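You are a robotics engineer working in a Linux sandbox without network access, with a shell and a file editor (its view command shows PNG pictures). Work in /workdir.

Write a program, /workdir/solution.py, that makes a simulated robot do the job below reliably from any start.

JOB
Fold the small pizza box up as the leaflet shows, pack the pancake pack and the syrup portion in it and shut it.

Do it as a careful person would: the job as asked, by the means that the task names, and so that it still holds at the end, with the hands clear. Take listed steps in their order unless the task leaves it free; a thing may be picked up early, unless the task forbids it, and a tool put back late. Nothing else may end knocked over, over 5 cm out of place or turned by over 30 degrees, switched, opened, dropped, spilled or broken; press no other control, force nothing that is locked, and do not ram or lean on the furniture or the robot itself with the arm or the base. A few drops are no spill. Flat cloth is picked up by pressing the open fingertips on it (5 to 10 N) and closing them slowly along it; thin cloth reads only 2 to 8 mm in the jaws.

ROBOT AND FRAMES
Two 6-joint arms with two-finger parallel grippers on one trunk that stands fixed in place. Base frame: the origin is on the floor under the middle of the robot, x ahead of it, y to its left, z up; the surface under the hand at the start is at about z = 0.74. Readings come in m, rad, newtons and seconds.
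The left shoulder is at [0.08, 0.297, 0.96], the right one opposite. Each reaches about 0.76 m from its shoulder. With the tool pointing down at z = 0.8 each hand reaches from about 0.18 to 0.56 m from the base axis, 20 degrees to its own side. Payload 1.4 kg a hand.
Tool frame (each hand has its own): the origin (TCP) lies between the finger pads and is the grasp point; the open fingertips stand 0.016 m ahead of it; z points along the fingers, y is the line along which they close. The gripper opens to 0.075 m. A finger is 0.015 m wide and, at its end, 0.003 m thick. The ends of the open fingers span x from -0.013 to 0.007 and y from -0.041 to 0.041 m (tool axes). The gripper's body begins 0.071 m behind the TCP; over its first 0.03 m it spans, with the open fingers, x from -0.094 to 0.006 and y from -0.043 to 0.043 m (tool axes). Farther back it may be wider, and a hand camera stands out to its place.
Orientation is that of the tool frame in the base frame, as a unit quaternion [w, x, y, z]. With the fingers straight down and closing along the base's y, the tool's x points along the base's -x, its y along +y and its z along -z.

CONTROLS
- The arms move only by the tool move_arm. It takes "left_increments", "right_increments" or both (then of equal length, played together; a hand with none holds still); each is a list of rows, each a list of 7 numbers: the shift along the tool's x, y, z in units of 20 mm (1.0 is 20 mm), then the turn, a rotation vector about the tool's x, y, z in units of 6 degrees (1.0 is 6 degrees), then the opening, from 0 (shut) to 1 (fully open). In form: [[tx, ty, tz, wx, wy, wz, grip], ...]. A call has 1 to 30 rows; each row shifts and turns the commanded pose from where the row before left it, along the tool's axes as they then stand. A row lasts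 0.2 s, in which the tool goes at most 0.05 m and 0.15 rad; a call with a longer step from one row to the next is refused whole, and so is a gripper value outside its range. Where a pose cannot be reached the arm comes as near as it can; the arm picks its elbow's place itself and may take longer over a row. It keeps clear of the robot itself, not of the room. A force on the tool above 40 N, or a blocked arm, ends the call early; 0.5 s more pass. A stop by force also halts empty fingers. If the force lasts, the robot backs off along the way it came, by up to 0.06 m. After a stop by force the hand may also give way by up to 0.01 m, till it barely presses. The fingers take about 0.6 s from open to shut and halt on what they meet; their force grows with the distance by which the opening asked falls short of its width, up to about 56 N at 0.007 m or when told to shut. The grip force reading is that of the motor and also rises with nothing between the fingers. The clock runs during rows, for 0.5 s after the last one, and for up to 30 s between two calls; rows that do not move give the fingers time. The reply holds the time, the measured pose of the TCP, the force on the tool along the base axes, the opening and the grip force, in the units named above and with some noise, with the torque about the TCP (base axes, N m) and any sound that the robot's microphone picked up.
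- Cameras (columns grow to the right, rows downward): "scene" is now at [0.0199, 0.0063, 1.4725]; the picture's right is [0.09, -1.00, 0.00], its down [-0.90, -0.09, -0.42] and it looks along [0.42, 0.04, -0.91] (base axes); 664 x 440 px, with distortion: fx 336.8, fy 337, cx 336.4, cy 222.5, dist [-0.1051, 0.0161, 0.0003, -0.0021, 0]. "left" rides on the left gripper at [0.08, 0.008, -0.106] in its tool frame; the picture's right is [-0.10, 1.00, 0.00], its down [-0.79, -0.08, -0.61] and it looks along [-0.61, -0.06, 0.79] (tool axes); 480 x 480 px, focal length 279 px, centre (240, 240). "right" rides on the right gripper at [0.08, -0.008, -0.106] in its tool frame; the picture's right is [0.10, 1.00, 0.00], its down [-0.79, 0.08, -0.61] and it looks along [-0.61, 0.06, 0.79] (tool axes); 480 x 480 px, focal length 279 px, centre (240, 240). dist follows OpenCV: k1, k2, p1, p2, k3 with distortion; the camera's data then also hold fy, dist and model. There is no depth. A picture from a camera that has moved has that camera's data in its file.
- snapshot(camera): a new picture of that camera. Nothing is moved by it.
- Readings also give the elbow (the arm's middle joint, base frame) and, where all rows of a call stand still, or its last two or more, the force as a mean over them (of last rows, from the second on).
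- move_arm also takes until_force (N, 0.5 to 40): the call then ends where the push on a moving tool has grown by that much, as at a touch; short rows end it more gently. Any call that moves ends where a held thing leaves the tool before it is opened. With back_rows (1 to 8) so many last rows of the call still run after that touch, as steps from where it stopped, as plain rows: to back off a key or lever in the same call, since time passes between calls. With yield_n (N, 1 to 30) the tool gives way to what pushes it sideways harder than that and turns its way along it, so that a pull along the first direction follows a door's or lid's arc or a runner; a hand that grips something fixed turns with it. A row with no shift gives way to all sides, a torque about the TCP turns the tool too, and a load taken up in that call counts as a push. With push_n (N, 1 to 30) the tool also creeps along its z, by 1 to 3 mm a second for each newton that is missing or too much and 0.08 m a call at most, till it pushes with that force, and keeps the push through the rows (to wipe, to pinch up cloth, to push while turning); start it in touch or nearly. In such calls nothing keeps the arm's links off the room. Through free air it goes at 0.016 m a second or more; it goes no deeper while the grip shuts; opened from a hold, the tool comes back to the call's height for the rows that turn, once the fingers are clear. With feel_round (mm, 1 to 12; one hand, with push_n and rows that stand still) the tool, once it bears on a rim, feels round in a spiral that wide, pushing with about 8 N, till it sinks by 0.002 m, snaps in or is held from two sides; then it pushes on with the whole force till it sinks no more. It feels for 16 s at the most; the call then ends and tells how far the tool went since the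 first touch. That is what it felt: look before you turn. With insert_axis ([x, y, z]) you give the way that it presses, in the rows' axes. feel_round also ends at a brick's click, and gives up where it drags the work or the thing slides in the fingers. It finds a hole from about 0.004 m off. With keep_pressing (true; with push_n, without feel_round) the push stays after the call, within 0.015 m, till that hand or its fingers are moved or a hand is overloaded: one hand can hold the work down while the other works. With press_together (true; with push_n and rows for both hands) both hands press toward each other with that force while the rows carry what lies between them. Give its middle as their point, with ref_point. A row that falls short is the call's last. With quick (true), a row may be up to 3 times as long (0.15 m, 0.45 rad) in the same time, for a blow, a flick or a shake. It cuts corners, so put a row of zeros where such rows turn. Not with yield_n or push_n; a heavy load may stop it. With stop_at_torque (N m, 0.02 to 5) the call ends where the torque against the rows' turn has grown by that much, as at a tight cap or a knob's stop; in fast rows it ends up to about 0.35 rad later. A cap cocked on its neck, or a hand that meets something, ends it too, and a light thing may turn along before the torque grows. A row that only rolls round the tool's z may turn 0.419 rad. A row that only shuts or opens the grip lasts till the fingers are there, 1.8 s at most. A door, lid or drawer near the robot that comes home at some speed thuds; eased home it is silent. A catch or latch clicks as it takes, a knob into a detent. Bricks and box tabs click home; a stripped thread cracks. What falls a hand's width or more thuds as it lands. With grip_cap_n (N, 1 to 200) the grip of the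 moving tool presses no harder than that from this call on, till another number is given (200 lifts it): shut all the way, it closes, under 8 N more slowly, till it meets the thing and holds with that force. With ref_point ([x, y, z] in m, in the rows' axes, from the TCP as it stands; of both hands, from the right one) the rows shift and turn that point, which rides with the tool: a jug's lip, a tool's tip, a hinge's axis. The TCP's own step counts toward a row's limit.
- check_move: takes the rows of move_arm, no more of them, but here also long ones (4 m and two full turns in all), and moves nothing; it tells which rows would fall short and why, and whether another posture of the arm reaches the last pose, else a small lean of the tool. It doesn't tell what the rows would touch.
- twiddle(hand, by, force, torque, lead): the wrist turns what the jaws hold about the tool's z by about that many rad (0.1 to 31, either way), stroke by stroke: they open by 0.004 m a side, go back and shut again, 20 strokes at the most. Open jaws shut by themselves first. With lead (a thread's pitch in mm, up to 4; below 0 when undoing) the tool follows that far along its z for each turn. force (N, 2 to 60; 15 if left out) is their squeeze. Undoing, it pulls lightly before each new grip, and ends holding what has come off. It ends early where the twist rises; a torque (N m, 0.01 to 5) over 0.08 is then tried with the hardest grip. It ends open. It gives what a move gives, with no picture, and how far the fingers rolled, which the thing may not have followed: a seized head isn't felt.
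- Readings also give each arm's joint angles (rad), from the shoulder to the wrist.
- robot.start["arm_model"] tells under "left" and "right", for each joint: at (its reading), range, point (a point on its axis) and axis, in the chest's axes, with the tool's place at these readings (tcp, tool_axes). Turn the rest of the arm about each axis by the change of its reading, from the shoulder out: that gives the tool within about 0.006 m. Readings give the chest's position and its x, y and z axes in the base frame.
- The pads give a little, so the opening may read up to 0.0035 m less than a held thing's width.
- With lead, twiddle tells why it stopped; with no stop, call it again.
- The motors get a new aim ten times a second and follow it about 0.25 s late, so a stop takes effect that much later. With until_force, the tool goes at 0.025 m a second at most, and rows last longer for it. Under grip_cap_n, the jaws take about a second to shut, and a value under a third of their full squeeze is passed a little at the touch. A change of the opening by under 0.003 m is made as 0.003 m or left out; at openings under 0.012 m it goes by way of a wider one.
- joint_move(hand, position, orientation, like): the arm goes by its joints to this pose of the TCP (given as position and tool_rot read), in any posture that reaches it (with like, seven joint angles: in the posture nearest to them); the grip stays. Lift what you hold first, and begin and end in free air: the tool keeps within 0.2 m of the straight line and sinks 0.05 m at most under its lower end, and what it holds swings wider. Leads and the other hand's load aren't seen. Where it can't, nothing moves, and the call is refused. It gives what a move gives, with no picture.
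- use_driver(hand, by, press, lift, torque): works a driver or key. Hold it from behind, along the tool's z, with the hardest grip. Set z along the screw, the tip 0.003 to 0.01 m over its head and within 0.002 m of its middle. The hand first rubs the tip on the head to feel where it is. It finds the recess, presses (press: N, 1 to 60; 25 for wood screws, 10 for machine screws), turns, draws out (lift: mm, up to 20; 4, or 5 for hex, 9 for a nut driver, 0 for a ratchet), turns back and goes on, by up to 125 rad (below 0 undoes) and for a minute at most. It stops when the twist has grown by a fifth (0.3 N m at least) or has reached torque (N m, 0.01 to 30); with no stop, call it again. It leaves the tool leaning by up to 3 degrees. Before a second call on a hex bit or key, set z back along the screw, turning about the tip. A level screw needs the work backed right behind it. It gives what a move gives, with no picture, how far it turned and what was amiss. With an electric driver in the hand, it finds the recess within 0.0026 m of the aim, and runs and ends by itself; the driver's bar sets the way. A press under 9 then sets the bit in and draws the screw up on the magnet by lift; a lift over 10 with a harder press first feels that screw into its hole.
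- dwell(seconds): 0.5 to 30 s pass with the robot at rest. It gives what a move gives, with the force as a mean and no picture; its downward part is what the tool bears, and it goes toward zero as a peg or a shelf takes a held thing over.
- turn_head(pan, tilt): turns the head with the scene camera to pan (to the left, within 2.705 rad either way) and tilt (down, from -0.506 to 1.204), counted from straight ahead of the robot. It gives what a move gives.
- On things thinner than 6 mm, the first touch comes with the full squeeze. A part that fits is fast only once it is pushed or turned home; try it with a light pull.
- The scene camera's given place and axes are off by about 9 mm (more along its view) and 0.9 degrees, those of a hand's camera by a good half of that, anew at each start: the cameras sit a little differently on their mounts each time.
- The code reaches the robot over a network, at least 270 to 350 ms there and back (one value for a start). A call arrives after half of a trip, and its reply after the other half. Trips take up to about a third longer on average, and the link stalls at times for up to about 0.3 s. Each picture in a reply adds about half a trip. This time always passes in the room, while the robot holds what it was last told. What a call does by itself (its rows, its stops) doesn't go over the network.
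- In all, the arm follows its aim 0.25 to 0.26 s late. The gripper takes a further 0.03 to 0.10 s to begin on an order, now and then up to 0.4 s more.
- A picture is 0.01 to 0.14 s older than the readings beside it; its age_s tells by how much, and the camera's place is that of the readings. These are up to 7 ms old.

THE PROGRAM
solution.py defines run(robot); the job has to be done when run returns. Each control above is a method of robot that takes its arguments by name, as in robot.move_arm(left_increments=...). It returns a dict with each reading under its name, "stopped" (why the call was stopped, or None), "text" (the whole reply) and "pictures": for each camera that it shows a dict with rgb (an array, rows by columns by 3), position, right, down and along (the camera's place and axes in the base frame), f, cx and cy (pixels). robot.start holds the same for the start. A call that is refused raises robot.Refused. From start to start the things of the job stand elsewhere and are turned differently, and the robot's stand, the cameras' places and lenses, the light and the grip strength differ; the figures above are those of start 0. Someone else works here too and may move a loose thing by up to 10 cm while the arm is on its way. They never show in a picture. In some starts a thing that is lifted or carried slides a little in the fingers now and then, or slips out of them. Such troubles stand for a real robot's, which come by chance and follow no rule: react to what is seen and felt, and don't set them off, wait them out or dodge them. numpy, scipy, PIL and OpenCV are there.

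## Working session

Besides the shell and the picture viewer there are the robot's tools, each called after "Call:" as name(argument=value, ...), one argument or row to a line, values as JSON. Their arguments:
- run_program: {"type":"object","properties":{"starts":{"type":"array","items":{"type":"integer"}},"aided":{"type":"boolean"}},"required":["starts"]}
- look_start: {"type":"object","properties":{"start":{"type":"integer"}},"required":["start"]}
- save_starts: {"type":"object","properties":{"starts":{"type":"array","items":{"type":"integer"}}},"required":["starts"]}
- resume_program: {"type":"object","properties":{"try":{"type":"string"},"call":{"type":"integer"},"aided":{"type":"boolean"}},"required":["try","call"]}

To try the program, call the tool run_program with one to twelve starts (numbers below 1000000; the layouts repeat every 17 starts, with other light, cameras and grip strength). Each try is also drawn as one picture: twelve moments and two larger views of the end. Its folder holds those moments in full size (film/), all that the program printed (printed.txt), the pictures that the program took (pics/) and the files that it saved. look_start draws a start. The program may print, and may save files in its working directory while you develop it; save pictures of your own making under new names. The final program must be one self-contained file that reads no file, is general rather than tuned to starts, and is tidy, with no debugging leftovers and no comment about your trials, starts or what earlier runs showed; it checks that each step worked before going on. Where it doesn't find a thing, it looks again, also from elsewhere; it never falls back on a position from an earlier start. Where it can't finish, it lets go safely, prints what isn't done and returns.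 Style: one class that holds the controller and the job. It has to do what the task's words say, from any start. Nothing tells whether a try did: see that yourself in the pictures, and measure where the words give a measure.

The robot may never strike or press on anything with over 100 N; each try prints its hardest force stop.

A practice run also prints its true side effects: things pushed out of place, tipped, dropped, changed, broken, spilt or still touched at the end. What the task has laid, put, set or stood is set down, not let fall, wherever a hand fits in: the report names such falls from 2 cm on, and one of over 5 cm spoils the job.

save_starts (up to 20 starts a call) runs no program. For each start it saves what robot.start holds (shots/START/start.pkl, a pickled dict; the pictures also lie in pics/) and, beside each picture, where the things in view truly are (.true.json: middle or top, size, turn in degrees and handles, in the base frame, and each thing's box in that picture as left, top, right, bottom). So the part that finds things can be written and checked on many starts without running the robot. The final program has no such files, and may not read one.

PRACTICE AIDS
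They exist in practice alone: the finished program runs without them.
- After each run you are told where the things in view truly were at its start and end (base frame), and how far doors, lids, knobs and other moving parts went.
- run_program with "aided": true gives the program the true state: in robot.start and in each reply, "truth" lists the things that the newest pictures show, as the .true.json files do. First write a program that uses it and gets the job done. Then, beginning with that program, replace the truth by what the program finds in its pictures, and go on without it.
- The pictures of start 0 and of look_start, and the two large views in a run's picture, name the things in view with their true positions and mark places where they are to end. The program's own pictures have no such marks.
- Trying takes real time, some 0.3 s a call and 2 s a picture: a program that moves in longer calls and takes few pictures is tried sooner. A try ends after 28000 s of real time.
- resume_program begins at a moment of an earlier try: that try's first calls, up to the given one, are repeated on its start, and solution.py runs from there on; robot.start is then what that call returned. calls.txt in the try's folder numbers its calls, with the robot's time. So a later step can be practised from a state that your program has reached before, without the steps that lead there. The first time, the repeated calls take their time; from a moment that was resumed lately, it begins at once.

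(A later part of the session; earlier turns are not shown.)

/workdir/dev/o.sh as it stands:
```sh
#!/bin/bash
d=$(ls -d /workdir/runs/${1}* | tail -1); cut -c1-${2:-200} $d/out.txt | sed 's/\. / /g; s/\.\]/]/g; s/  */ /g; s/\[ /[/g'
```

```bash
cd /workdir; for f in e17 e16 e14 e15 e13 e11 e12 e10 e9 e8 e7 e6 e5; do echo "## $f"; cat d2/old/$f.py; done; grep -n "def perform" -A14 d2/old/d_ctl.py; grep -n "def rehearse" -A14 d2/old/d_ctl.py; grep -n "def see" -A14 d2/old/y_dev.py; cat d2/e1.py d2/o.sh d2/q.sh d2/m.py
```

```text
## e17
def carry(j,c,yaw):
    j.move(tag='carry',cap=20,left=j.carried(j.tray_grip(),c,yaw)); j.see(False)
def experiment(j):
    j.back('066',36)
    carry(j,(415,55),155); j.see()
    j.move(left=[step(width=40,rows=3),step(by=60*Z)])
    j.perform({'left':j.pin('left',vec(0,-84,56),turn(X,35)@down(180,10),14)},tag='hold'); j.see(False)
    far=lambda *a,**k:j.cradle(-1,*a,24,-1,**k)
    first=far(j.angle['BW'],j.angle['LID'],148,70,rolled=.5,gap=30)
    j.perform({'right':[dict(first,p=first['p']+vec(0,30,-22)),dict(first,speed=10)]},tag='touch'); j.see()
    for a in ((55,14,144,55),(75,18,140,40),(90,24,130,22),(90,32,125,10)):
        j.move(tag='shove',right=[far(*a,rolled=.5,gap=30,speed=15,F=1.*hinge(Y,a[0]+a[1])[1])]); j.see()
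    j.unpin('left')
    near=lambda *a,**k:j.cradle(1,*a,50,1,**k)
    first=near(90,32,125,55,gap=30)
    j.perform({'left':[dict(first,p=first['p']-30*hinge(Y,122)[1]),dict(first,speed=10)]},tag='near'); j.see(); j.snap('left','right')
    F=lambda l:1.*hinge(Y,90+l)[1]
    j.move(tag='close',right=[far(90,32,125,10,F=F(32),rows=5)],left=[near(90,32,125,55,F=F(32),rows=5)]); j.see()
    for l in (38,44,50,60):
        d=(l-32)*20/28
        j.move(tag='L%d'%l,right=[far(90,l,125,10-d,F=F(l),speed=10)],left=[near(90,l,125,55-d,F=F(l),speed=10)]); j.see()
    j.snap('left','right')
## e16
def push(j,P,stops):
    first=j.shove(P,j.angle['BW'],j.angle['LID'],145,18)
    j.perform({'right':[dict(first,p=first['p']+vec(0,30,-22)),dict(first,speed=10)]},tag='touch')
    for a in stops:
        j.move(tag='shove',right=[j.shove(P,*a,speed=15,F=1.5*hinge(Y,a[0]+a[1])[1])]); j.see()
def experiment(j):
    j.back('066',36); P=20
    j.move(left=[step(width=40,rows=3),step(by=60*Z)])
    j.perform({'left':j.pin('left',vec(0,-84,56),turn(X,35)@down(180,10),14)},tag='hold'); j.see(False)
    push(j,P,((55,18,130,30),(75,20,105,42),(85,24,75,42)))
    for lid in (25,32,38,44,52,60):
        j.move(tag='V%d'%lid,right=[j.shove(P,90,lid,50,speed=8,F=2.5*hinge(Y,90+lid)[1]-1*Y),step(F=2.5*hinge(Y,90+lid)[1]-1*Y,rows=1)]); j.see()
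## e14
def carry(j,c,yaw):
    j.move(tag='carry',cap=20,left=j.carried(j.tray_grip(),c,yaw)); j.see(False)
def push(j,P,stops):
    first=j.shove(P,j.angle['BW'],j.angle['LID'],145,18)
    j.perform({'right':[dict(first,p=first['p']+vec(0,30,-22)),dict(first,speed=10)]},tag='touch')
    for a in stops:
        j.move(tag='shove',right=[j.shove(P,*a,speed=15,F=1.5*hinge(Y,a[0]+a[1])[1])]); j.see()
def experiment(j):
    j.back('064',10); P=20
    push(j,P,((55,14,130,30),(75,18,105,42),(88,24,85,50),(90,32,75,55)))
    j.move(tag='ease',right=[j.shove(P,*a,speed=20) for a in ((75,18,105,42),(50,14,130,30),(28,8,145,18))]); j.park('right'); j.see(); out(j.state())
    carry(j,(415,110),152); j.see()
    for side in (1,-1):
        take,fold,leave=j.wing(side,*j.choose(lambda *o:{'right':sum(j.wing(side,*o),[])},(1,-1),(20,10,0),(138,120),enough=22))
        j.perform({'right':take}); j.move(tag='fold',right=fold); j.move(right=leave); j.see()
    j.park('right')
    carry(j,(420,60),190); j.see()
    take,fold,leave=j.flap(*j.choose(lambda *o:{'right':sum(j.flap(*o),[])},(35,45),(115,105),(j.angle['BW']+j.angle['LID'],)))
    j.perform({'right':take}); j.move(tag='fold',right=fold); j.move(tag='leave',right=leave); j.see()
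    j.park('right'); j.see(); out(j.state())
    push(j,P,((55,18,130,30),(75,20,105,42),(85,24,75,42)))
    j.move(left=[step(width=40,rows=3),step(by=40*Z),step(by=vec(0,-60,20))])
    j.perform({'left':j.pin('left',vec(0,-84,56),turn(X,35)@down(180,10),12)[1:]},tag='hold'); j.see(False)
    for lid in (25,32,38,44,52,60):
        j.move(tag='V%d'%lid,right=[j.shove(P,90,lid,50,speed=8,F=2.5*hinge(Y,90+lid)[1]-1*Y),step(F=2.5*hinge(Y,90+lid)[1]-1*Y,rows=1)]); j.see()
## e15
def carry(j,c,yaw):
    j.move(tag='carry',cap=20,left=j.carried(j.tray_grip(),c,yaw)); j.see(False)
def experiment(j):
    j.back('060',19)
    for side in (-1,):
        take,fold,leave=j.wing(side,*j.choose(lambda *o:{'right':sum(j.wing(side,*o),[])},(1,-1),(15,0),(138,120)))
        j.perform({'right':take},tag='take'); j.move(tag='fold',right=fold); j.snap('scene'); j.move(tag='leave',right=leave); j.see()
    j.park('right')
    carry(j,(420,60),190); j.see()
    take,fold,leave=j.flap(*j.choose(lambda *o:{'right':sum(j.flap(*o),[])},(35,45),(136,125,115)))
    j.perform({'right':take},tag='take'); j.move(tag='fold',right=fold); j.snap('scene'); j.move(tag='leave',right=leave); j.see()
    j.park('right'); j.see(); out(j.state())
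    j.move(left=[step(width=40,rows=3),step(by=60*Z)]); j.see(); out(j.state())
## e13
def carry(j,c,yaw):
    j.move(tag='carry',cap=20,left=j.carried(j.tray_grip(),c,yaw)); j.see(False)
def grip(j):
    j.perform({'left':[j.tray_grip(lift=50,width=40),j.tray_grip(speed=15),step(width=0,rows=6)]},cap=20,tag='grip'); j.see(False)
def experiment(j):
    j.back('055','hold'); h='right'; o=vec(0,300.7,0); R0=down(180,20); a=21
    j.perform({'left':j.tuck(22)},tag='tuck'); j.unpin('right'); j.see()
    path,r=j.clamp(o,Y,42.3,R0,a,32)
    j.perform({h:path},height=40,tag='clamp')
    j.move(tag='lift',right=j.lift_lid(R0,r,(0,0,58),(30,10,15))+j.lift_lid(R0,r,(30,10,15),(50,10,-5)))
    j.move(tag='lift',right=j.lift_lid(R0,r,(50,10,-5),(62,10,-10)))
    j.move(tag='lift',right=j.lift_lid(R0,r,(62,10,-10),(70,10,-12))); j.see()
    j.move(tag='lower',right=j.lift_lid(R0,r,(70,10,-12),(34,4,12)))
    j.move(tag='off',left=[step(rows=3),step(vec(0,80,25),speed=8),step(vec(0,76,70),speed=10),step(vec(0,40,110))]); j.see(False)
    grip(j)
    j.move(tag='raise',right=j.lift_lid(R0,r,(34,4,12),(60,10,-5)))
    j.move(tag='raise',right=j.lift_lid(R0,r,(60,10,-5),(92,14,-12))); j.see()
    j.move(tag='leave',right=j.lift_lid(R0,r,(92,14,-12),(48,5,5))+[step(width=40,rows=3),step(by=45*hinge(Y,60)[0])]); j.see(False)
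    j.park('right',height=260)
    carry(j,(410,80),145)
    for side in (1,-1):
        take,fold,leave=j.wing(side,*j.choose(lambda *o:{'right':sum(j.wing(side,*o),[])},(1,-1),(20,12),(138,120)))
        j.perform({'right':take},height=230,tag='take'); j.move(tag='fold',right=fold); j.move(tag='leave',right=leave); j.see()
    j.park('right',height=260)
    carry(j,(420,90),188)
    take,fold,leave=j.flap(*j.choose(lambda *o:{'right':sum(j.flap(*o),[])},(15,25,35),(125,115)))
    j.perform({'right':take},height=230,tag='take'); j.move(tag='fold',right=fold); j.move(tag='leave',right=leave); j.see()
    j.park('right',height=260); j.see(); out(j.state())
## e11
def carry(j,c,yaw):
    j.move(tag='carry',cap=20,left=j.carried(j.tray_grip(),c,yaw)); j.see(False)
def grip(j):
    j.perform({'left':[j.tray_grip(lift=50,width=40),j.tray_grip(speed=15),step(width=0,rows=6)]},cap=20,tag='grip'); j.see(False)
def experiment(j):
    j.back('050','carry')
    j.move(left=[step(width=40,rows=3),step(by=60*Z)]); j.park('left')
    h='right'; o=vec(0,300.7,0); R0=down(180,20)
    for k in range(5):
        a=max(0,j.angle['FL'])
        if a>19: break
        plant,shut,roll,leave=j.prise(o,Y,42.3,R0,a,min(62,2*a+40))
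        j.perform({h:plant},height=40 if k else 100)
        for n in range(4):
            w=j.width(h); j.move(cap=14,tag='nip',**{h:shut})
            if w-j.width(h)<1: break
        j.move(cap=14,tag='roll',**{h:roll}); j.move(tag='free',**{h:leave}); j.see(False)
    j.perform({'right':j.holding('right',vec(0,260,3),15)},tag='hold'); j.see(False)
    j.perform({'left':j.tuck(15)},tag='tuck'); j.unpin('right'); j.see()
    path,r=j.clamp(o,Y,42.3,R0,a,32)
    j.perform({h:path},height=40,tag='clamp')
    j.move(tag='lift',right=j.lift_lid(R0,r,(0,0,58),(30,0,30)))
    j.move(tag='lift',right=j.lift_lid(R0,r,(30,0,30),(62,0,0))); j.see()
    j.move(left=[step(rows=3),step(vec(0,78,60),speed=10),step(vec(0,50,110))])
    grip(j)
    j.move(tag='raise',right=j.lift_lid(R0,r,(62,0,0),(92,0,-10))+j.lift_lid(R0,r,(92,0,-10),(92,15,-10))); j.see()
    j.move(tag='leave',right=j.lift_lid(R0,r,(92,15,-10),(50,5,5))+[step(width=40,rows=3),step(by=45*hinge(Y,60)[0])]); j.see(False)
    j.park('right',height=260)
    carry(j,(410,80),145)
    for side in (1,-1):
        take,fold,leave=j.wing(side,*j.choose(lambda *o:{'right':sum(j.wing(side,*o),[])},(1,-1),(20,12),(138,120)))
        j.perform({'right':take},height=230,tag='take'); j.move(tag='fold',right=fold); j.move(tag='leave',right=leave); j.see()
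    j.park('right',height=260)
    carry(j,(420,90),188)
    take,fold,leave=j.flap(*j.choose(lambda *o:{'right':sum(j.flap(*o),[])},(15,25,35),(125,115)))
    j.perform({'right':take},height=230,tag='take'); j.move(tag='fold',right=fold); j.move(tag='leave',right=leave); j.see()
    j.park('right',height=260); j.see(); out(j.state())
## e12
def experiment(j):
    j.back('051','tuck'); h='right'; j.unpin('right')
    o=vec(0,300.7,0); out_=Y; axis=X
    for pitch in (22,8):
      for share,tilt,press in ((0,-4,20),(0.3,-3,20),(0.5,-2,20),(0.5,-2,10),(0.7,-2,20)):
        R0=down(180,pitch); inner=-np.sign(R0[:,1]@out_)*Y/2; pin=o-14*out_+3*Z; flat=turn(axis,tilt)@R0
        M=lambda w:-axis*press*share*w
        plant=[step(pin+30*Z,flat,width=OPEN,at=inner*OPEN),step(pin+10*Z,at=inner*OPEN,speed=15),step(pin,at=inner*OPEN,speed=5),step(F=-6*Z,at=inner*60),step(F=-press*Z,M=M(70),at=inner*OPEN)]
        j.perform({h:plant},height=30)
        tip=lambda: [I((j.pose(h)[0]+j.pose(h)[1]@(s*inner*j.width(h))-j.box[0])@j.box[1]) for s in (1,-1)]
        a=tip()
        j.move(cap=14,**{h:[step(pin,F=-press*Z-2*out_,M=M(56),at=inner*56,width=0,rows=6)]})
        out(pitch,share,tilt,press,a,tip(),round(j.width(h)),j.reply['right_finger_force'],round(j.T['FL']))
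        j.move(**{h:[step(F=-3*Z,rows=2),step(by=14*Z,width=OPEN,rows=4)]})
## e10
def experiment(j):
    j.cal15(); j.unsure={'left','right'}; j.see(); j.snap('left')
    j.perform({'left':j.pin('left',vec(0,-81,56),down(-90,0),10)},tag='top')
    for f in (16,22,28,34): j.move(tag='top',left=[step(F=-f*Z,rows=3),step(F=-f*Z,rows=2)])
    j.unpin('left'); j.see(); out(j.state())
    j.travel(left=step(vec(20,-10,60),down(-90,-10),width=75)); j.snap('left')
    j.travel(left=step(vec(20,-60,70),down(-150,10),width=75)); j.snap('left')
## e9
def experiment(j):
    j.cal15(); j.unsure={'left','right'}; j.see()
    j.perform({'right':j.gripping(-1,50,25,j.angle['LS'],90)},tag='hold'); j.see(False)
    push,brace,over,rounding,pinch=j.roll_front(1,-90,j.angle['FW'],j.angle['IW']+j.angle['WT'],88)
    j.perform({'left':push},tag='push')
    j.move(tag='brace',left=brace)
    for s in over: j.move(tag='over',left=[s])
    j.snap('right')
    for s in rounding: j.move(tag='round',left=[s])
    for s in pinch: j.move(tag='pinch',cap=25,left=[s])
    j.snap('right')
    j.move(tag='open',right=[step(rows=2),step(width=30,rows=3),step(by=60*Z)])
    j.move(tag='off',left=[step(width=40,rows=4)])
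    j.move(tag='off',left=[step(by=70*Z)])
    j.snap('left','right'); j.see(); out(j.state())
## e8
def experiment(j):
    j.cal15(); j.unsure={'left','right'}; j.see(); h='right'
    j.unpin('right'); j.perform({'left':j.holding('left',vec(0,-170,3),15,0,12)},tag='hold'); j.see()
    for side in (1,1,-1,-1):
        j.see(False); name='RB' if side>0 else 'LB'; hand='right'
        if j.angle[name]>66: continue
        up, inward = hinge(side * X, min(84, j.angle[name[0] + "S"] + 3))
        foot = vec(81.5 * side, 83.2, 1.5) + 24 * up
        parts = lambda top, lean, flip: j.twist(foot, up, Y, inward, 38, 25, flip, lean, j.angle[name], top, 60)
        take, fold, leave = parts(*j.choose(lambda *o: {hand: sum(parts(*o), [])}, (135, 125, 105, 85, 65), (0, 15, -15), (1, -1), enough=12))
        j.perform({hand: take + fold}, height=80, tag="twist"); j.move(tag="leave", **{hand: leave})
    j.unpin('left'); j.park('right'); j.see(); out(j.state())
    h='left'; o=vec(0,-141,0); u=-Y; R0=down(180,15)
    for k in range(4):
        a=max(0,j.angle['IW']+j.angle['WT'])
        if a>17: break
        plant,roll,leave=j.prise(h,o,u,52,R0,a,min(62,2*a+40))
        j.perform({h:plant},height=40 if k else 100); j.move(cap=14,tag='roll',**{h:roll}); j.move(tag='free',**{h:leave}); j.see(False)
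    path,r=j.clamp(o,u,52,R0,a,30)
    up=j.raise_front(R0,r-3.4,60,25)
    j.perform({'right':j.holding('right',vec(0,72,3),25,0,18)},tag='hold'); j.see(False)
    j.perform({h:path},height=40,tag='clamp')
    j.move(tag='up',**{h:up[:7]}); j.move(tag='up',**{h:up[7:]}); j.snap('scene')
    j.move(tag='back',**{h:[step(j.chain(60,30,r-3.4),R0,rows=6),step(width=50,rows=3),step(by=45*Z)]}); j.see(False)
    j.unpin('right'); j.see(); out(j.state())
## e7
def experiment(j):
    j.cal15(); j.unsure={'left','right'}; j.see(); h='right'; out(j.state())
    for sg,name,top,n in ((1,'RS',140,1),(1,'RS',140,4),(-1,'LS',140,0),(-1,'LS',140,0),(-1,'LS',140,0),(-1,'LS',140,0)):
        u=X*sg
        parts=lambda y,lean:j.squeeze(vec(81.5*sg,y,0),u,51,down(-90,lean),j.angle[name],top)
        p,c,e=parts(0,20)
        j.perform({h:p})
        j.move(cap=20,tag='press',**{h:c})
        for k in range(n): j.reply=j.robot.dwell(seconds=30)
        j.move(tag='ease',**{h:e}); j.see(False)
    j.reply=j.robot.dwell(seconds=30); j.see(); out(j.state())
## e6
def experiment(j):
    j.cal15(); j.unsure={'left','right'}; j.see()
    h='left'; o=vec(0,-141,0); u=-Y; R0=down(180,15); a=max(0,j.angle['IW']+j.angle['WT'])
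    path,r=j.clamp(o,u,52,R0,a,30)
    j.perform({'right':j.holding('right',vec(0,72,3),25,0,18)},tag='hold'); j.see(False)
    j.perform({h:path[:3]},height=40,tag='clamp'); j.snap('left')
    j.move(tag='c',**{h:path[3:4]}); j.snap('left')
    for i in range(4,len(path),3): j.move(tag='c',**{h:path[i:i+3]}); j.snap('left')
## e5
def experiment(j):
    j.cal15(); j.unsure={'left','right'}; j.see()
    h='left'; o=vec(0,-141,0); u=-Y; R0=down(180,15); a=max(0,j.angle['IW']+j.angle['WT'])
    path,r=j.clamp(o,u,52,R0,a,30)
    up=j.raise_front(R0,r-3.4,60,25)
    make=lambda y,away,swing:{'right':j.holding('right',vec(0,y,3),away,swing,18),h:up}
    opt=j.choose(make,(60,72),(0,15,25),(0,30,-30),enough=15)
    j.perform({'right':make(*opt)['right']},tag='hold'); j.see(False)
    j.perform({h:path},height=40,tag='clamp')
    j.move(tag='up',**{h:up[:7]}); j.move(tag='up',**{h:up[7:]}); j.snap('scene')
    j.move(tag='back',**{h:[step(j.chain(60,30,r-3.4),R0,rows=6),step(width=50,rows=3),step(by=45*Z)]}); j.see(False)
    a,b=j.roll_front(R0,j.angle['FW'],j.angle['IW']+j.angle['WT'])
    j.perform({h:a[:10]},tag='push')
    for i in range(10,len(a),3): j.move(tag='over',**{h:a[i:i+3]})
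    j.snap('left','scene')
    j.move(tag='click',**{h:b})
    j.move(tag='off',**{h:[step(width=40,rows=3),step(by=70*Z)]})
    j.unpin('right'); j.snap('left','right'); j.park('left','right'); j.see(); out(j.state())
191:    def perform(self, paths, height=0, **how):
192-        self.travel(**{hand: path[0] for hand, path in paths.items()})
193-        return self.move(**{hand: path[1:] for hand, path in paths.items()}, **how)
194-
195-    def park(self, *hands, height=0):
196-        side = {"left": 1, "right": -1}
197-        self.travel(ROOM, **{h: step(vec(270, 420 * side[h], 960), down(30 * side[h], 5)) for h in hands})
61:    def rehearse(self, paths):
62-        """The margin of paths in the box's frame, each from its own first waypoint."""
63-        rows = {}
64-        for hand, path in paths.items():
65-            first = sample(self.aim[hand], [dict(path[0], rows=1)], self.box)
66-            rows[hand] = first + sample(first[0], path[1:], self.box)
67-        return self.margin(rows)
68-
69-    def choose(self, make, *options, enough=25):
70-        """The first of the options whose paths leave enough room, else the one that leaves most."""
71-        best = None
72-        for option in itertools.product(*options):
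73-            room = self.rehearse(make(*option))
74-            if best is None or room > best[0]:
75-                best = room, option
28:    def see(s,snap=True):
29-        if snap: s.snap('scene')
30-        s.box=s.truebox(); s.angle=dict(s.T)
31-    def snap(s,*cams):
32-        for c in cams:
33-            r=s.robot.snapshot(camera=c); s.logs.append(dict(cam=c,pic=r['pictures'][c],r={k:v for k,v in s.reply.items() if k!='pictures'},T=dict(s.T),things=dict(s.things)))
34-    def state(s):
35-        t=s.things.get('small pizza box')
36-        if not t: return ''
37-        return 'box%s y%.0f%s '%(I(s.truebox()[0][:2]),t['yaw'],' t%s z%s'%(t['tilt'],t['centre'][2]) if t['tilt'] else '')+' '.join('%s%.0f'%(k,v) for k,v in s.T.items() if abs(v)>1.9)
38-    def note(s,*a): out('  #',*a)
39-    def audit(s,rows):
40-        m=s.margin(rows,True); bad={('%s %s'%(k[0][0],k[1]) if k!='arms' else k):int(v) for k,v in m.items() if v<10}
41-        if bad: out('  tight',bad)
42-    def show(s,rows,tag,halted):
def experiment(j):
    j.park(*HANDS); j.survey(); out(j.state(),I(j.box[0]),I(j.edge[0]),I(j.leaflet[0]),[k for k in j.last])
    for h in HANDS: out(h,len(j.tour(h)))
    j.look('scene'); j.look('left'); j.look('right'); out(j.state())
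#!/bin/bash
d=$(ls -d /workdir/runs/* | tail -1); [ -n "$1" ] && d=$(ls -d /workdir/runs/${1}* | tail -1); echo $d; cut -c1-${2:-220} $d/out.txt
#!/bin/bash
/workdir/d2/o.sh $1 $2 | grep -v "tight {'arms'" | sed -E 's/ (WT9.|WT8[5-9]|IW9.|IW8[5-9]|FW9.|FW89|RF90|LF90|RF89|LF89|RS89|LS89|RS90|LS90)//g'
import sys,glob,cv2,numpy as np
# montage of a run's pictures: m.py run [pattern] [cols] [height]
d=sorted(glob.glob(f'/workdir/runs/{sys.argv[1]}*'))[-1]; pats=(sys.argv[2] if len(sys.argv)>2 else '').split(',')
fs=[f for f in sorted(glob.glob(d+'/pics/*.png')) if any(p in f.split('/')[-1] for p in pats)]; cols=int(sys.argv[3]) if len(sys.argv)>3 else 4; H=int(sys.argv[4]) if len(sys.argv)>4 else 360
ims=[]
for f in fs:
    im=cv2.imread(f)
    if im.shape[1]>500: im=im[20:400,140:520]
    im=cv2.resize(im,(H,H),interpolation=cv2.INTER_CUBIC if H>im.shape[0] else cv2.INTER_AREA); cv2.putText(im,f.split('/')[-1][:-4],(4,14),0,.5,(0,255,255),1); ims.append(im)
ims+=[0*ims[0]]*(-len(ims)%cols)
cv2.imwrite('/workdir/tmp/a.png',np.vstack([np.hstack(ims[i:i+cols]) for i in range(0,len(ims),cols)]))
```

View /workdir/tmp/a.png

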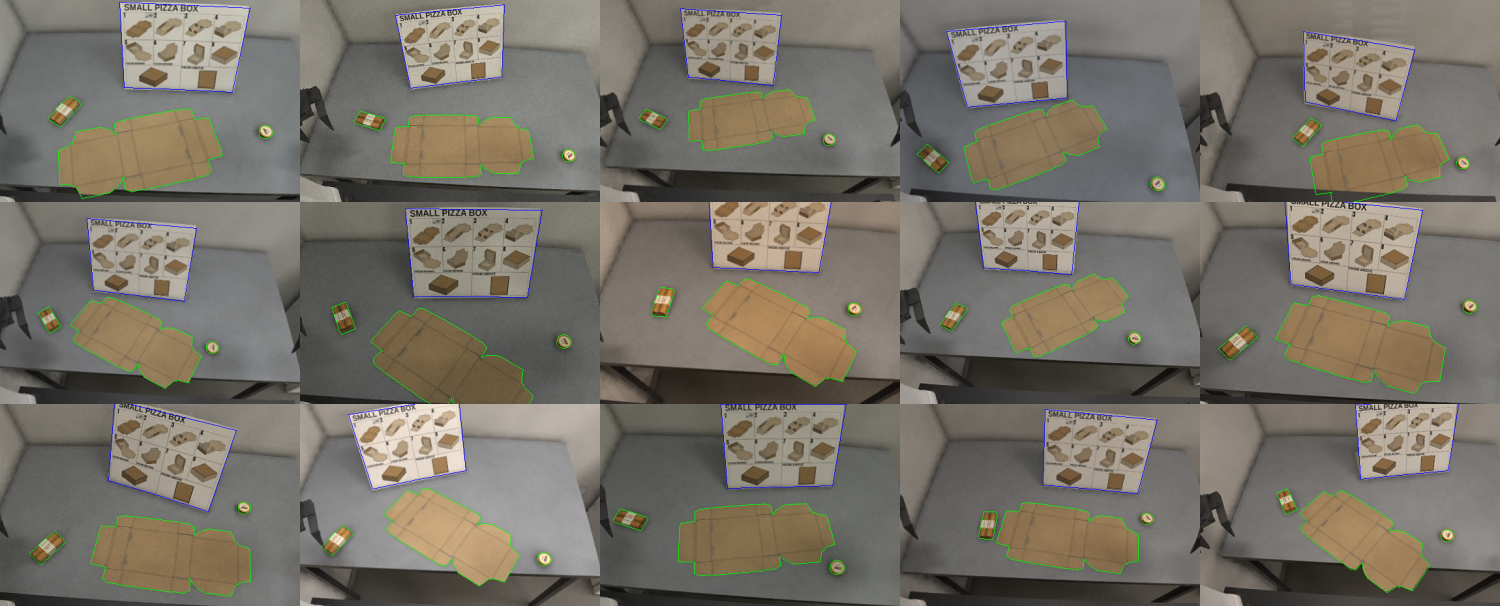

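```bash
cd /workdir; for f in e4 e3 e2 e1; do echo "## $f"; cat d2/old/$f.py; done; ls runs | tail -70 | tr '\n' ' '; for r in 034 035 036 037 038; do d2/o.sh $r 200 2>/dev/null | head -12; done
```

```text
## e4
def experiment(j):
    j.cal15(); j.see()
    j.hold('left',vec(0,-110,3))
    for side in (1,-1): j.fold_ear(side,1)
    j.unpin('left'); j.park('right'); j.see(); out(j.state())
    h='left'; o=vec(0,-141,0); u=-Y; R0=down(180,15)
    for k in range(4):
        a=max(0,j.angle['IW']+j.angle['WT'])
        if a>17: break
        plant,roll,leave=j.prise(h,o,u,52,R0,a,min(62,2*a+40))
        j.perform({h:plant},height=40 if k else 100); j.move(cap=14,tag='roll',**{h:roll}); j.move(tag='free',**{h:leave}); j.see(False)
    path,r=j.clamp(o,u,52,R0,a,30)
    j.perform({h:path},height=40,tag='clamp')
    up=j.raise_front(R0,r-3.4,60)
    make=lambda y,away,swing:{'right':j.holding('right',vec(0,y,3),away,swing,18),h:up}
    opt=j.choose(make,(60,72),(0,15,30),(0,30,-30),enough=20)
    j.perform({'right':make(*opt)['right']},tag='hold')
    j.move(tag='up',**{h:up[:7]}); j.move(tag='up',**{h:up[7:]}); j.snap('scene')
    j.move(tag='back',**{h:[step(j.chain(60,35,r-3.4),turn(-X,5)@R0,rows=6),step(width=50,rows=3),step(by=45*Z)]}); j.see(False)
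    a,b=j.roll_front(R0,j.angle['FW'],j.angle['IW']+j.angle['WT'])
    j.perform({h:a[:10]},tag='push')
    for i in range(10,len(a),3): j.move(tag='over',**{h:a[i:i+3]})
    j.snap('left')
    j.move(tag='click',**{h:b})
    j.move(tag='off',**{h:[step(width=40,rows=3),step(by=70*Z)]})
    j.unpin('right'); j.snap('left','right'); j.park('left','right'); j.see(); out(j.state())
## e3
def experiment(j):
    j.cal15(); j.see(); h='right'
    R0=down(-90,25); o=vec(81.5,30,0); a=j.angle['RS']; g=step(o+1.5*Z+31*hinge(X,a)[0],turn(np.cross(X,Z),a-90)@R0)
    j.perform({h:[step(g['p']+60*hinge(X,a)[0],g['R'],width=40),dict(g,speed=15),step(width=0,rows=5)]},tag='grip')
    j.move(tag='shift',**{h:j.carried(g,(390,50),172)+[step(rows=2)]})
    j.move(tag='open',**{h:[step(width=40,rows=3),step(by=60*Z)]}); j.see()
    j.hold('right',vec(0,120,3))
    for side in (1,-1): j.see(False); j.fold_ear(side,-1)
    j.unpin('right'); j.hold('left',vec(0,-110,3)); j.see()
    for side in (1,-1): j.see(False); j.fold_ear(side,1)
    j.unpin('left'); j.park('left','right'); j.see(); out(j.state())
## e2
def experiment(j):
    j.cal15(); j.see()
    def perform(paths,tag=''):
        j.travel(**{h:p[0] for h,p in paths.items()})
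        for a,b in ((1,4),(4,6),(6,8),(8,10),(10,12),(12,14),(14,17)):
            j.move(tag='c',**{h:p[a:b] for h,p in paths.items()})
            if a in(4,10): j.snap('left','right')
        j.move(tag='c',**{h:p[17:] for h,p in paths.items()})
    j.perform=perform
    j.carry((400,70),148)
## e1
def experiment(j):
    j.cal15(); j.see()
    j.carry((400,70),148); j.park('left'); j.see(); out(j.state())
    for sg,name in ((1,'RS'),(-1,'LS')):
        h='right'; u=X*sg
        def whole(y,lean):
            o=vec(sg*81.5,y,0); R0=down(-90,lean)
            return {h:sum(j.prise(h,o,u,51,R0,10,56),[])+j.clamp(o,u,51,R0,22,20)[0]+j.swing(o,u,31,R0,70,152)}
        y,lean=j.choose(whole,(0,40,-40),(20,28,12)); o=vec(sg*81.5,y,0); R0=down(-90,lean)
        for k in range(4):
            a=max(0,j.angle[name])
            if a>19: break
            plant,roll,leave=j.prise(h,o,u,51,R0,a,min(62,2*a+36))
            j.perform({h:plant},height=40 if k else 100); j.move(cap=14,tag='roll',**{h:roll}); j.move(tag='free',**{h:leave}); j.see(False)
        path,r=j.clamp(o,u,51,R0,j.angle[name],20)
        j.perform({h:path},height=40,tag='clamp')
        top=150 if sg>0 else 130
        j.move(tag='turn',**{h:j.swing(o,u,r,R0,70,top)})
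        if sg<0:
            for k in range(3): j.reply=j.robot.dwell(seconds=10); j.show({h:0},'dwell',0)
        j.move(tag='back',**{h:j.swing(o,u,r,R0,top,100,0)})
        j.move(tag='open',**{h:[step(width=50,rows=3),step(by=60*Z)]})
        for k in range(2): j.reply=j.robot.dwell(seconds=15); j.show({h:0},'dwell',0)
        j.see()
024_start15 025_start15 026_start15 027_start15 028_start15 029_start15 030_start15 031_start15 032_start15 033_start15 034_start15 035_start15 036_start15 037_start15 038_start15 039_start15 040_start15 041_start15 042_start15 043_start15 044_start15 045_start15 046_start15 047_start15 048_start15 049_start15 050_start15 051_start15 052_start15 053_start15 054_start15 055_start15 056_start15 057_start15 058_start15 059_start15 060_start15 061_start15 062_start15 063_start15 064_start15 065_start15 066_start15 067_start15 068_start15 069_start15 070_start15 071_start15 072_start15 073_start15 074_start15 075_start15 076_start15 077_start15 078_start11 078_start15 078_start2 079_start0 079_start1 079_start10 079_start13 079_start16 079_start3 079_start4 079_start5 079_start6 079_start7 079_start8 079_start9 080_start1 /workdir/runs/034_start15
box[348 97] y162 LS77 RS74
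grip[5] r[90 30 35] e[0 0 3] F[0 -1 0] w2/58 | box[347 98] y162 LS77 RS73 
shift[6] r[35 63 35] e[1 -3 3] F[-2 1 -2] w2/58 | box[389 56] y166 t1 z0.742 LS77 RS74 
open[7] r[35 67 90] e[1 1 -2] F[1 0 0] w40/0 | box[389 56] y166 LS77 RS74 
  # choose ((63.22950008361538), (0, 20))
plant[10] r[67 4 3] e[2 4 1] F[0 -1 -21] w75/0 | box[389 56] y166 LS77 RS74 
press[11] r[52 1 16] e[0 1 2] F[-1 -1 -18] w56/0 | box[388 57] y166 LS77 RS104 
press[12] r[46 -1 14] e[3 -1 3] F[-1 -2 -18] w38/0 | box[388 57] y166 LS77 RS132 
press[13] r[54 2 10] e[12 2 3] F[0 2 -19] w29/4 r[0 -4 -1] | box[388 57] y166 LS77 RB-5 RS137 RF-5 
ease[15] r[67 1 66] e[2 1 -2] F[0 0 0] w75/0 | box[391 56] y165 LS77 RS78 
box[391 56] y165 LS77 RS78
/workdir/runs/035_start15
box[390 57] y165 LS80 RS78
press[6] r[46 -2 14] e[1 -2 3] F[-1 0 -19] w39/0 | box[390 57] y165 LS80 RS129 
ease[8] r[68 0 64] e[3 0 -4] F[-1 -1 1] w75/0 | box[390 57] y165 LS80 RS78 
press[11] r[45 -1 14] e[1 -1 2] F[-2 -1 -18] w37/0 | box[389 57] y165 LS80 RS131 
ease[16] r[66 0 67] e[1 0 -1] F[0 0 0] w75/0 | box[390 57] y165 LS80 RS78 
press[19] r[-45 9 13] e[0 9 2] F[0 -1 -20] w39/1 | box[390 56] y165 LS135 RS78 
ease[20] r[-67 1 64] e[-2 1 -4] F[0 0 0] w75/0 | box[390 56] y165 LS80 RS78 
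press[23] r[-45 9 13] e[0 9 2] F[0 -1 -20] w39/1 | box[391 56] y165 LS136 LB-3 LF-3 RS78 
ease[24] r[-67 1 65] e[-2 1 -3] F[1 1 0] w75/0 | box[390 56] y165 LS80 RS78 
press[27] r[-44 8 13] e[0 8 1] F[1 1 -21] w39/1 | box[391 56] y165 LS135 RS78 
ease[28] r[-66 2 65] e[-1 2 -3] F[-2 -4 0] w75/0 | box[390 56] y165 LS80 RS78 
/workdir/runs/036_start15
grip[5] r[88 29 35] e[0 -1 3] F[1 0 -1] w2/58 | box[389 57] y165 LS80 RS77 
shift[6] r[84 42 35] e[2 -5 3] F[-1 0 -2] w2/57 | box[388 55] y172 t1 z0.742 LS80 RS78 
open[7] r[84 49 90] e[2 2 -2] F[0 -1 2] w40/0 | box[388 55] y172 LS80 RS78 
  # choose ((72.9803693089774), (0,))
hold[10] r[0 122 3] e[0 2 0] F[0 0 -16] | box[388 55] y172 LS80 RS78 
  # choose ((12.958057015210457), (140, 0, -1))
twist[15] l[58 -51 32] e[-4 3 2] F[0 -1 -1] w2/58 | box[389 54] y172 LS80 RS79 RF139 
leave[16] l[56 -88 69] e[1 -1 -2] F[1 0 1] w26/0 | box[389 54] y172 LS80 RS78 RF75 
  # choose ((28.93605685000034), (128, 0, -1))
twist[19] l[-56 -61 31] e[-1 -1 2] F[-1 1 0] w2/58 | box[390 54] y172 LS83 LF129 RS78 RF75 
leave[20] l[-52 -91 67] e[1 1 -3] F[-3 1 0] w26/0 | box[390 54] y172 LS80 LF70 RS78 RF75 
/workdir/runs/037_start15
hold[6] l[5 -172 -1] e[5 -2 -4] F[1 -1 -8] | box[386 51] y172 LF70 LS80 RF75 RS78 
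  # choose ((15.652390952150608), (85, -15, -1))
twist[11] r[42 92 37] e[-6 6 6] F[-1 -4 -5] w2/57 | box[395 50] y175 t1 z0.743 LF70 RB80 LS80 RF75 RS69 
leave[12] r[70 103 64] e[0 3 -2] F[1 -1 1] w26/0 | box[394 51] y175 LF70 RB41 LS80 RF75 RS70 
  # choose ((41.71452357973857), (135, 0, 1))
twist[14] r[63 55 33] e[0 -1 1] F[0 0 1] w2/58 | box[394 51] y175 t1 z0.743 LF70 RB135 FW-3 LS80 RF75 RS71 
leave[15] r[64 90 72] e[-1 1 -2] F[0 1 1] w26/0 | box[394 51] y175 LF70 RB71 LS80 RF75 RS72 
  # choose ((19.582284912138736), (135, 15, 1))
twist[18] r[-60 50 32] e[-3 -7 4] F[4 4 -3] w2/58 | box[393 51] y175 t1 z0.742 LF70 RB71 LB134 FW-2 LS84 RF75 RS72 
leave[19] r[-40 91 65] e[1 1 -4] F[2 1 1] w26/0 | box[393 51] y175 LF70 RB71 LB73 LS81 RF75 RS72 
box[394 51] y175 LF70 RB71 LB73 LS81 RF75 RS72
/workdir/runs/038_start15
hold[5] r[0 77 3] e[0 5 0] F[-1 -2 -21] | box[393 55] y175 RB71 LB72 IW19 RF75 RS71 FW44 LF70 LS72 
push[9] l[0 -92 73] e[0 -3 0] F[-3 2 -1] w56/0 | box[393 55] y175 RB71 LB72 IW27 WT6 RF96 RS71 FW92 LF96 LS71 
b60[10] l[0 -87 66] e[0 1 1] F[1 1 -4] w56/0 | box[393 55] y175 RB71 LB72 IW34 WT10 RF99 RS71 FW93 LF99 LS71 
b70[11] l[0 -83 62] e[0 2 1] F[-2 0 -5] w56/0 | box[393 55] y175 RB71 LB72 IW39 WT12 RF102 RS71 FW94 LF102 LS71 
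b80[12] l[1 -81 59] e[1 1 3] F[-1 1 -5] w56/0 | box[393 55] y175 RB71 LB72 IW42 WT14 RF104 RS72 FW95 LF104 LS72 
b90[13] l[1 -79 55] e[1 2 5] F[-2 0 -7] w56/1 | box[393 55] y175 RB71 LB72 IW48 WT14 RF107 RS72 FW95 LF107 LS72 
b100[14] l[0 -79 54] e[0 2 8] F[-1 0 -8] w56/1 | box[393 55] y175 RB71 LB72 IW52 WT14 RF108 RS73 FW96 LF108 LS73 
b110[15] l[1 -78 54] e[1 3 12] F[-3 2 -9] w56/1 | box[393 55] y175 RB71 LB72 IW54 WT14 RF109 RS73 FW96 LF109 LS73 
b120[16] l[1 -79 54] e[1 5 16] F[-3 1 -12] w56/1 r[3 0 0] | box[393 55] y175 RB71 LB72 IW56 WT14 RF110 RS73 FW96 LF110 LS73 
b130[17] l[0 -75 54] e[0 7 19] F[-3 1 -16] w46/3 r[3 0 0] | box[393 55] y175 RB71 LB72 IW60 WT13 RF110 RS74 FW96 LF110 LS74 
b140[18] l[0 -76 54] e[0 9 22] F[-3 0 -16] w46/3 r[4 0 0] | box[393 55] y175 RB71 LB72 IW62 WT13 RF111 RS74 FW96 LF111 LS74 
```

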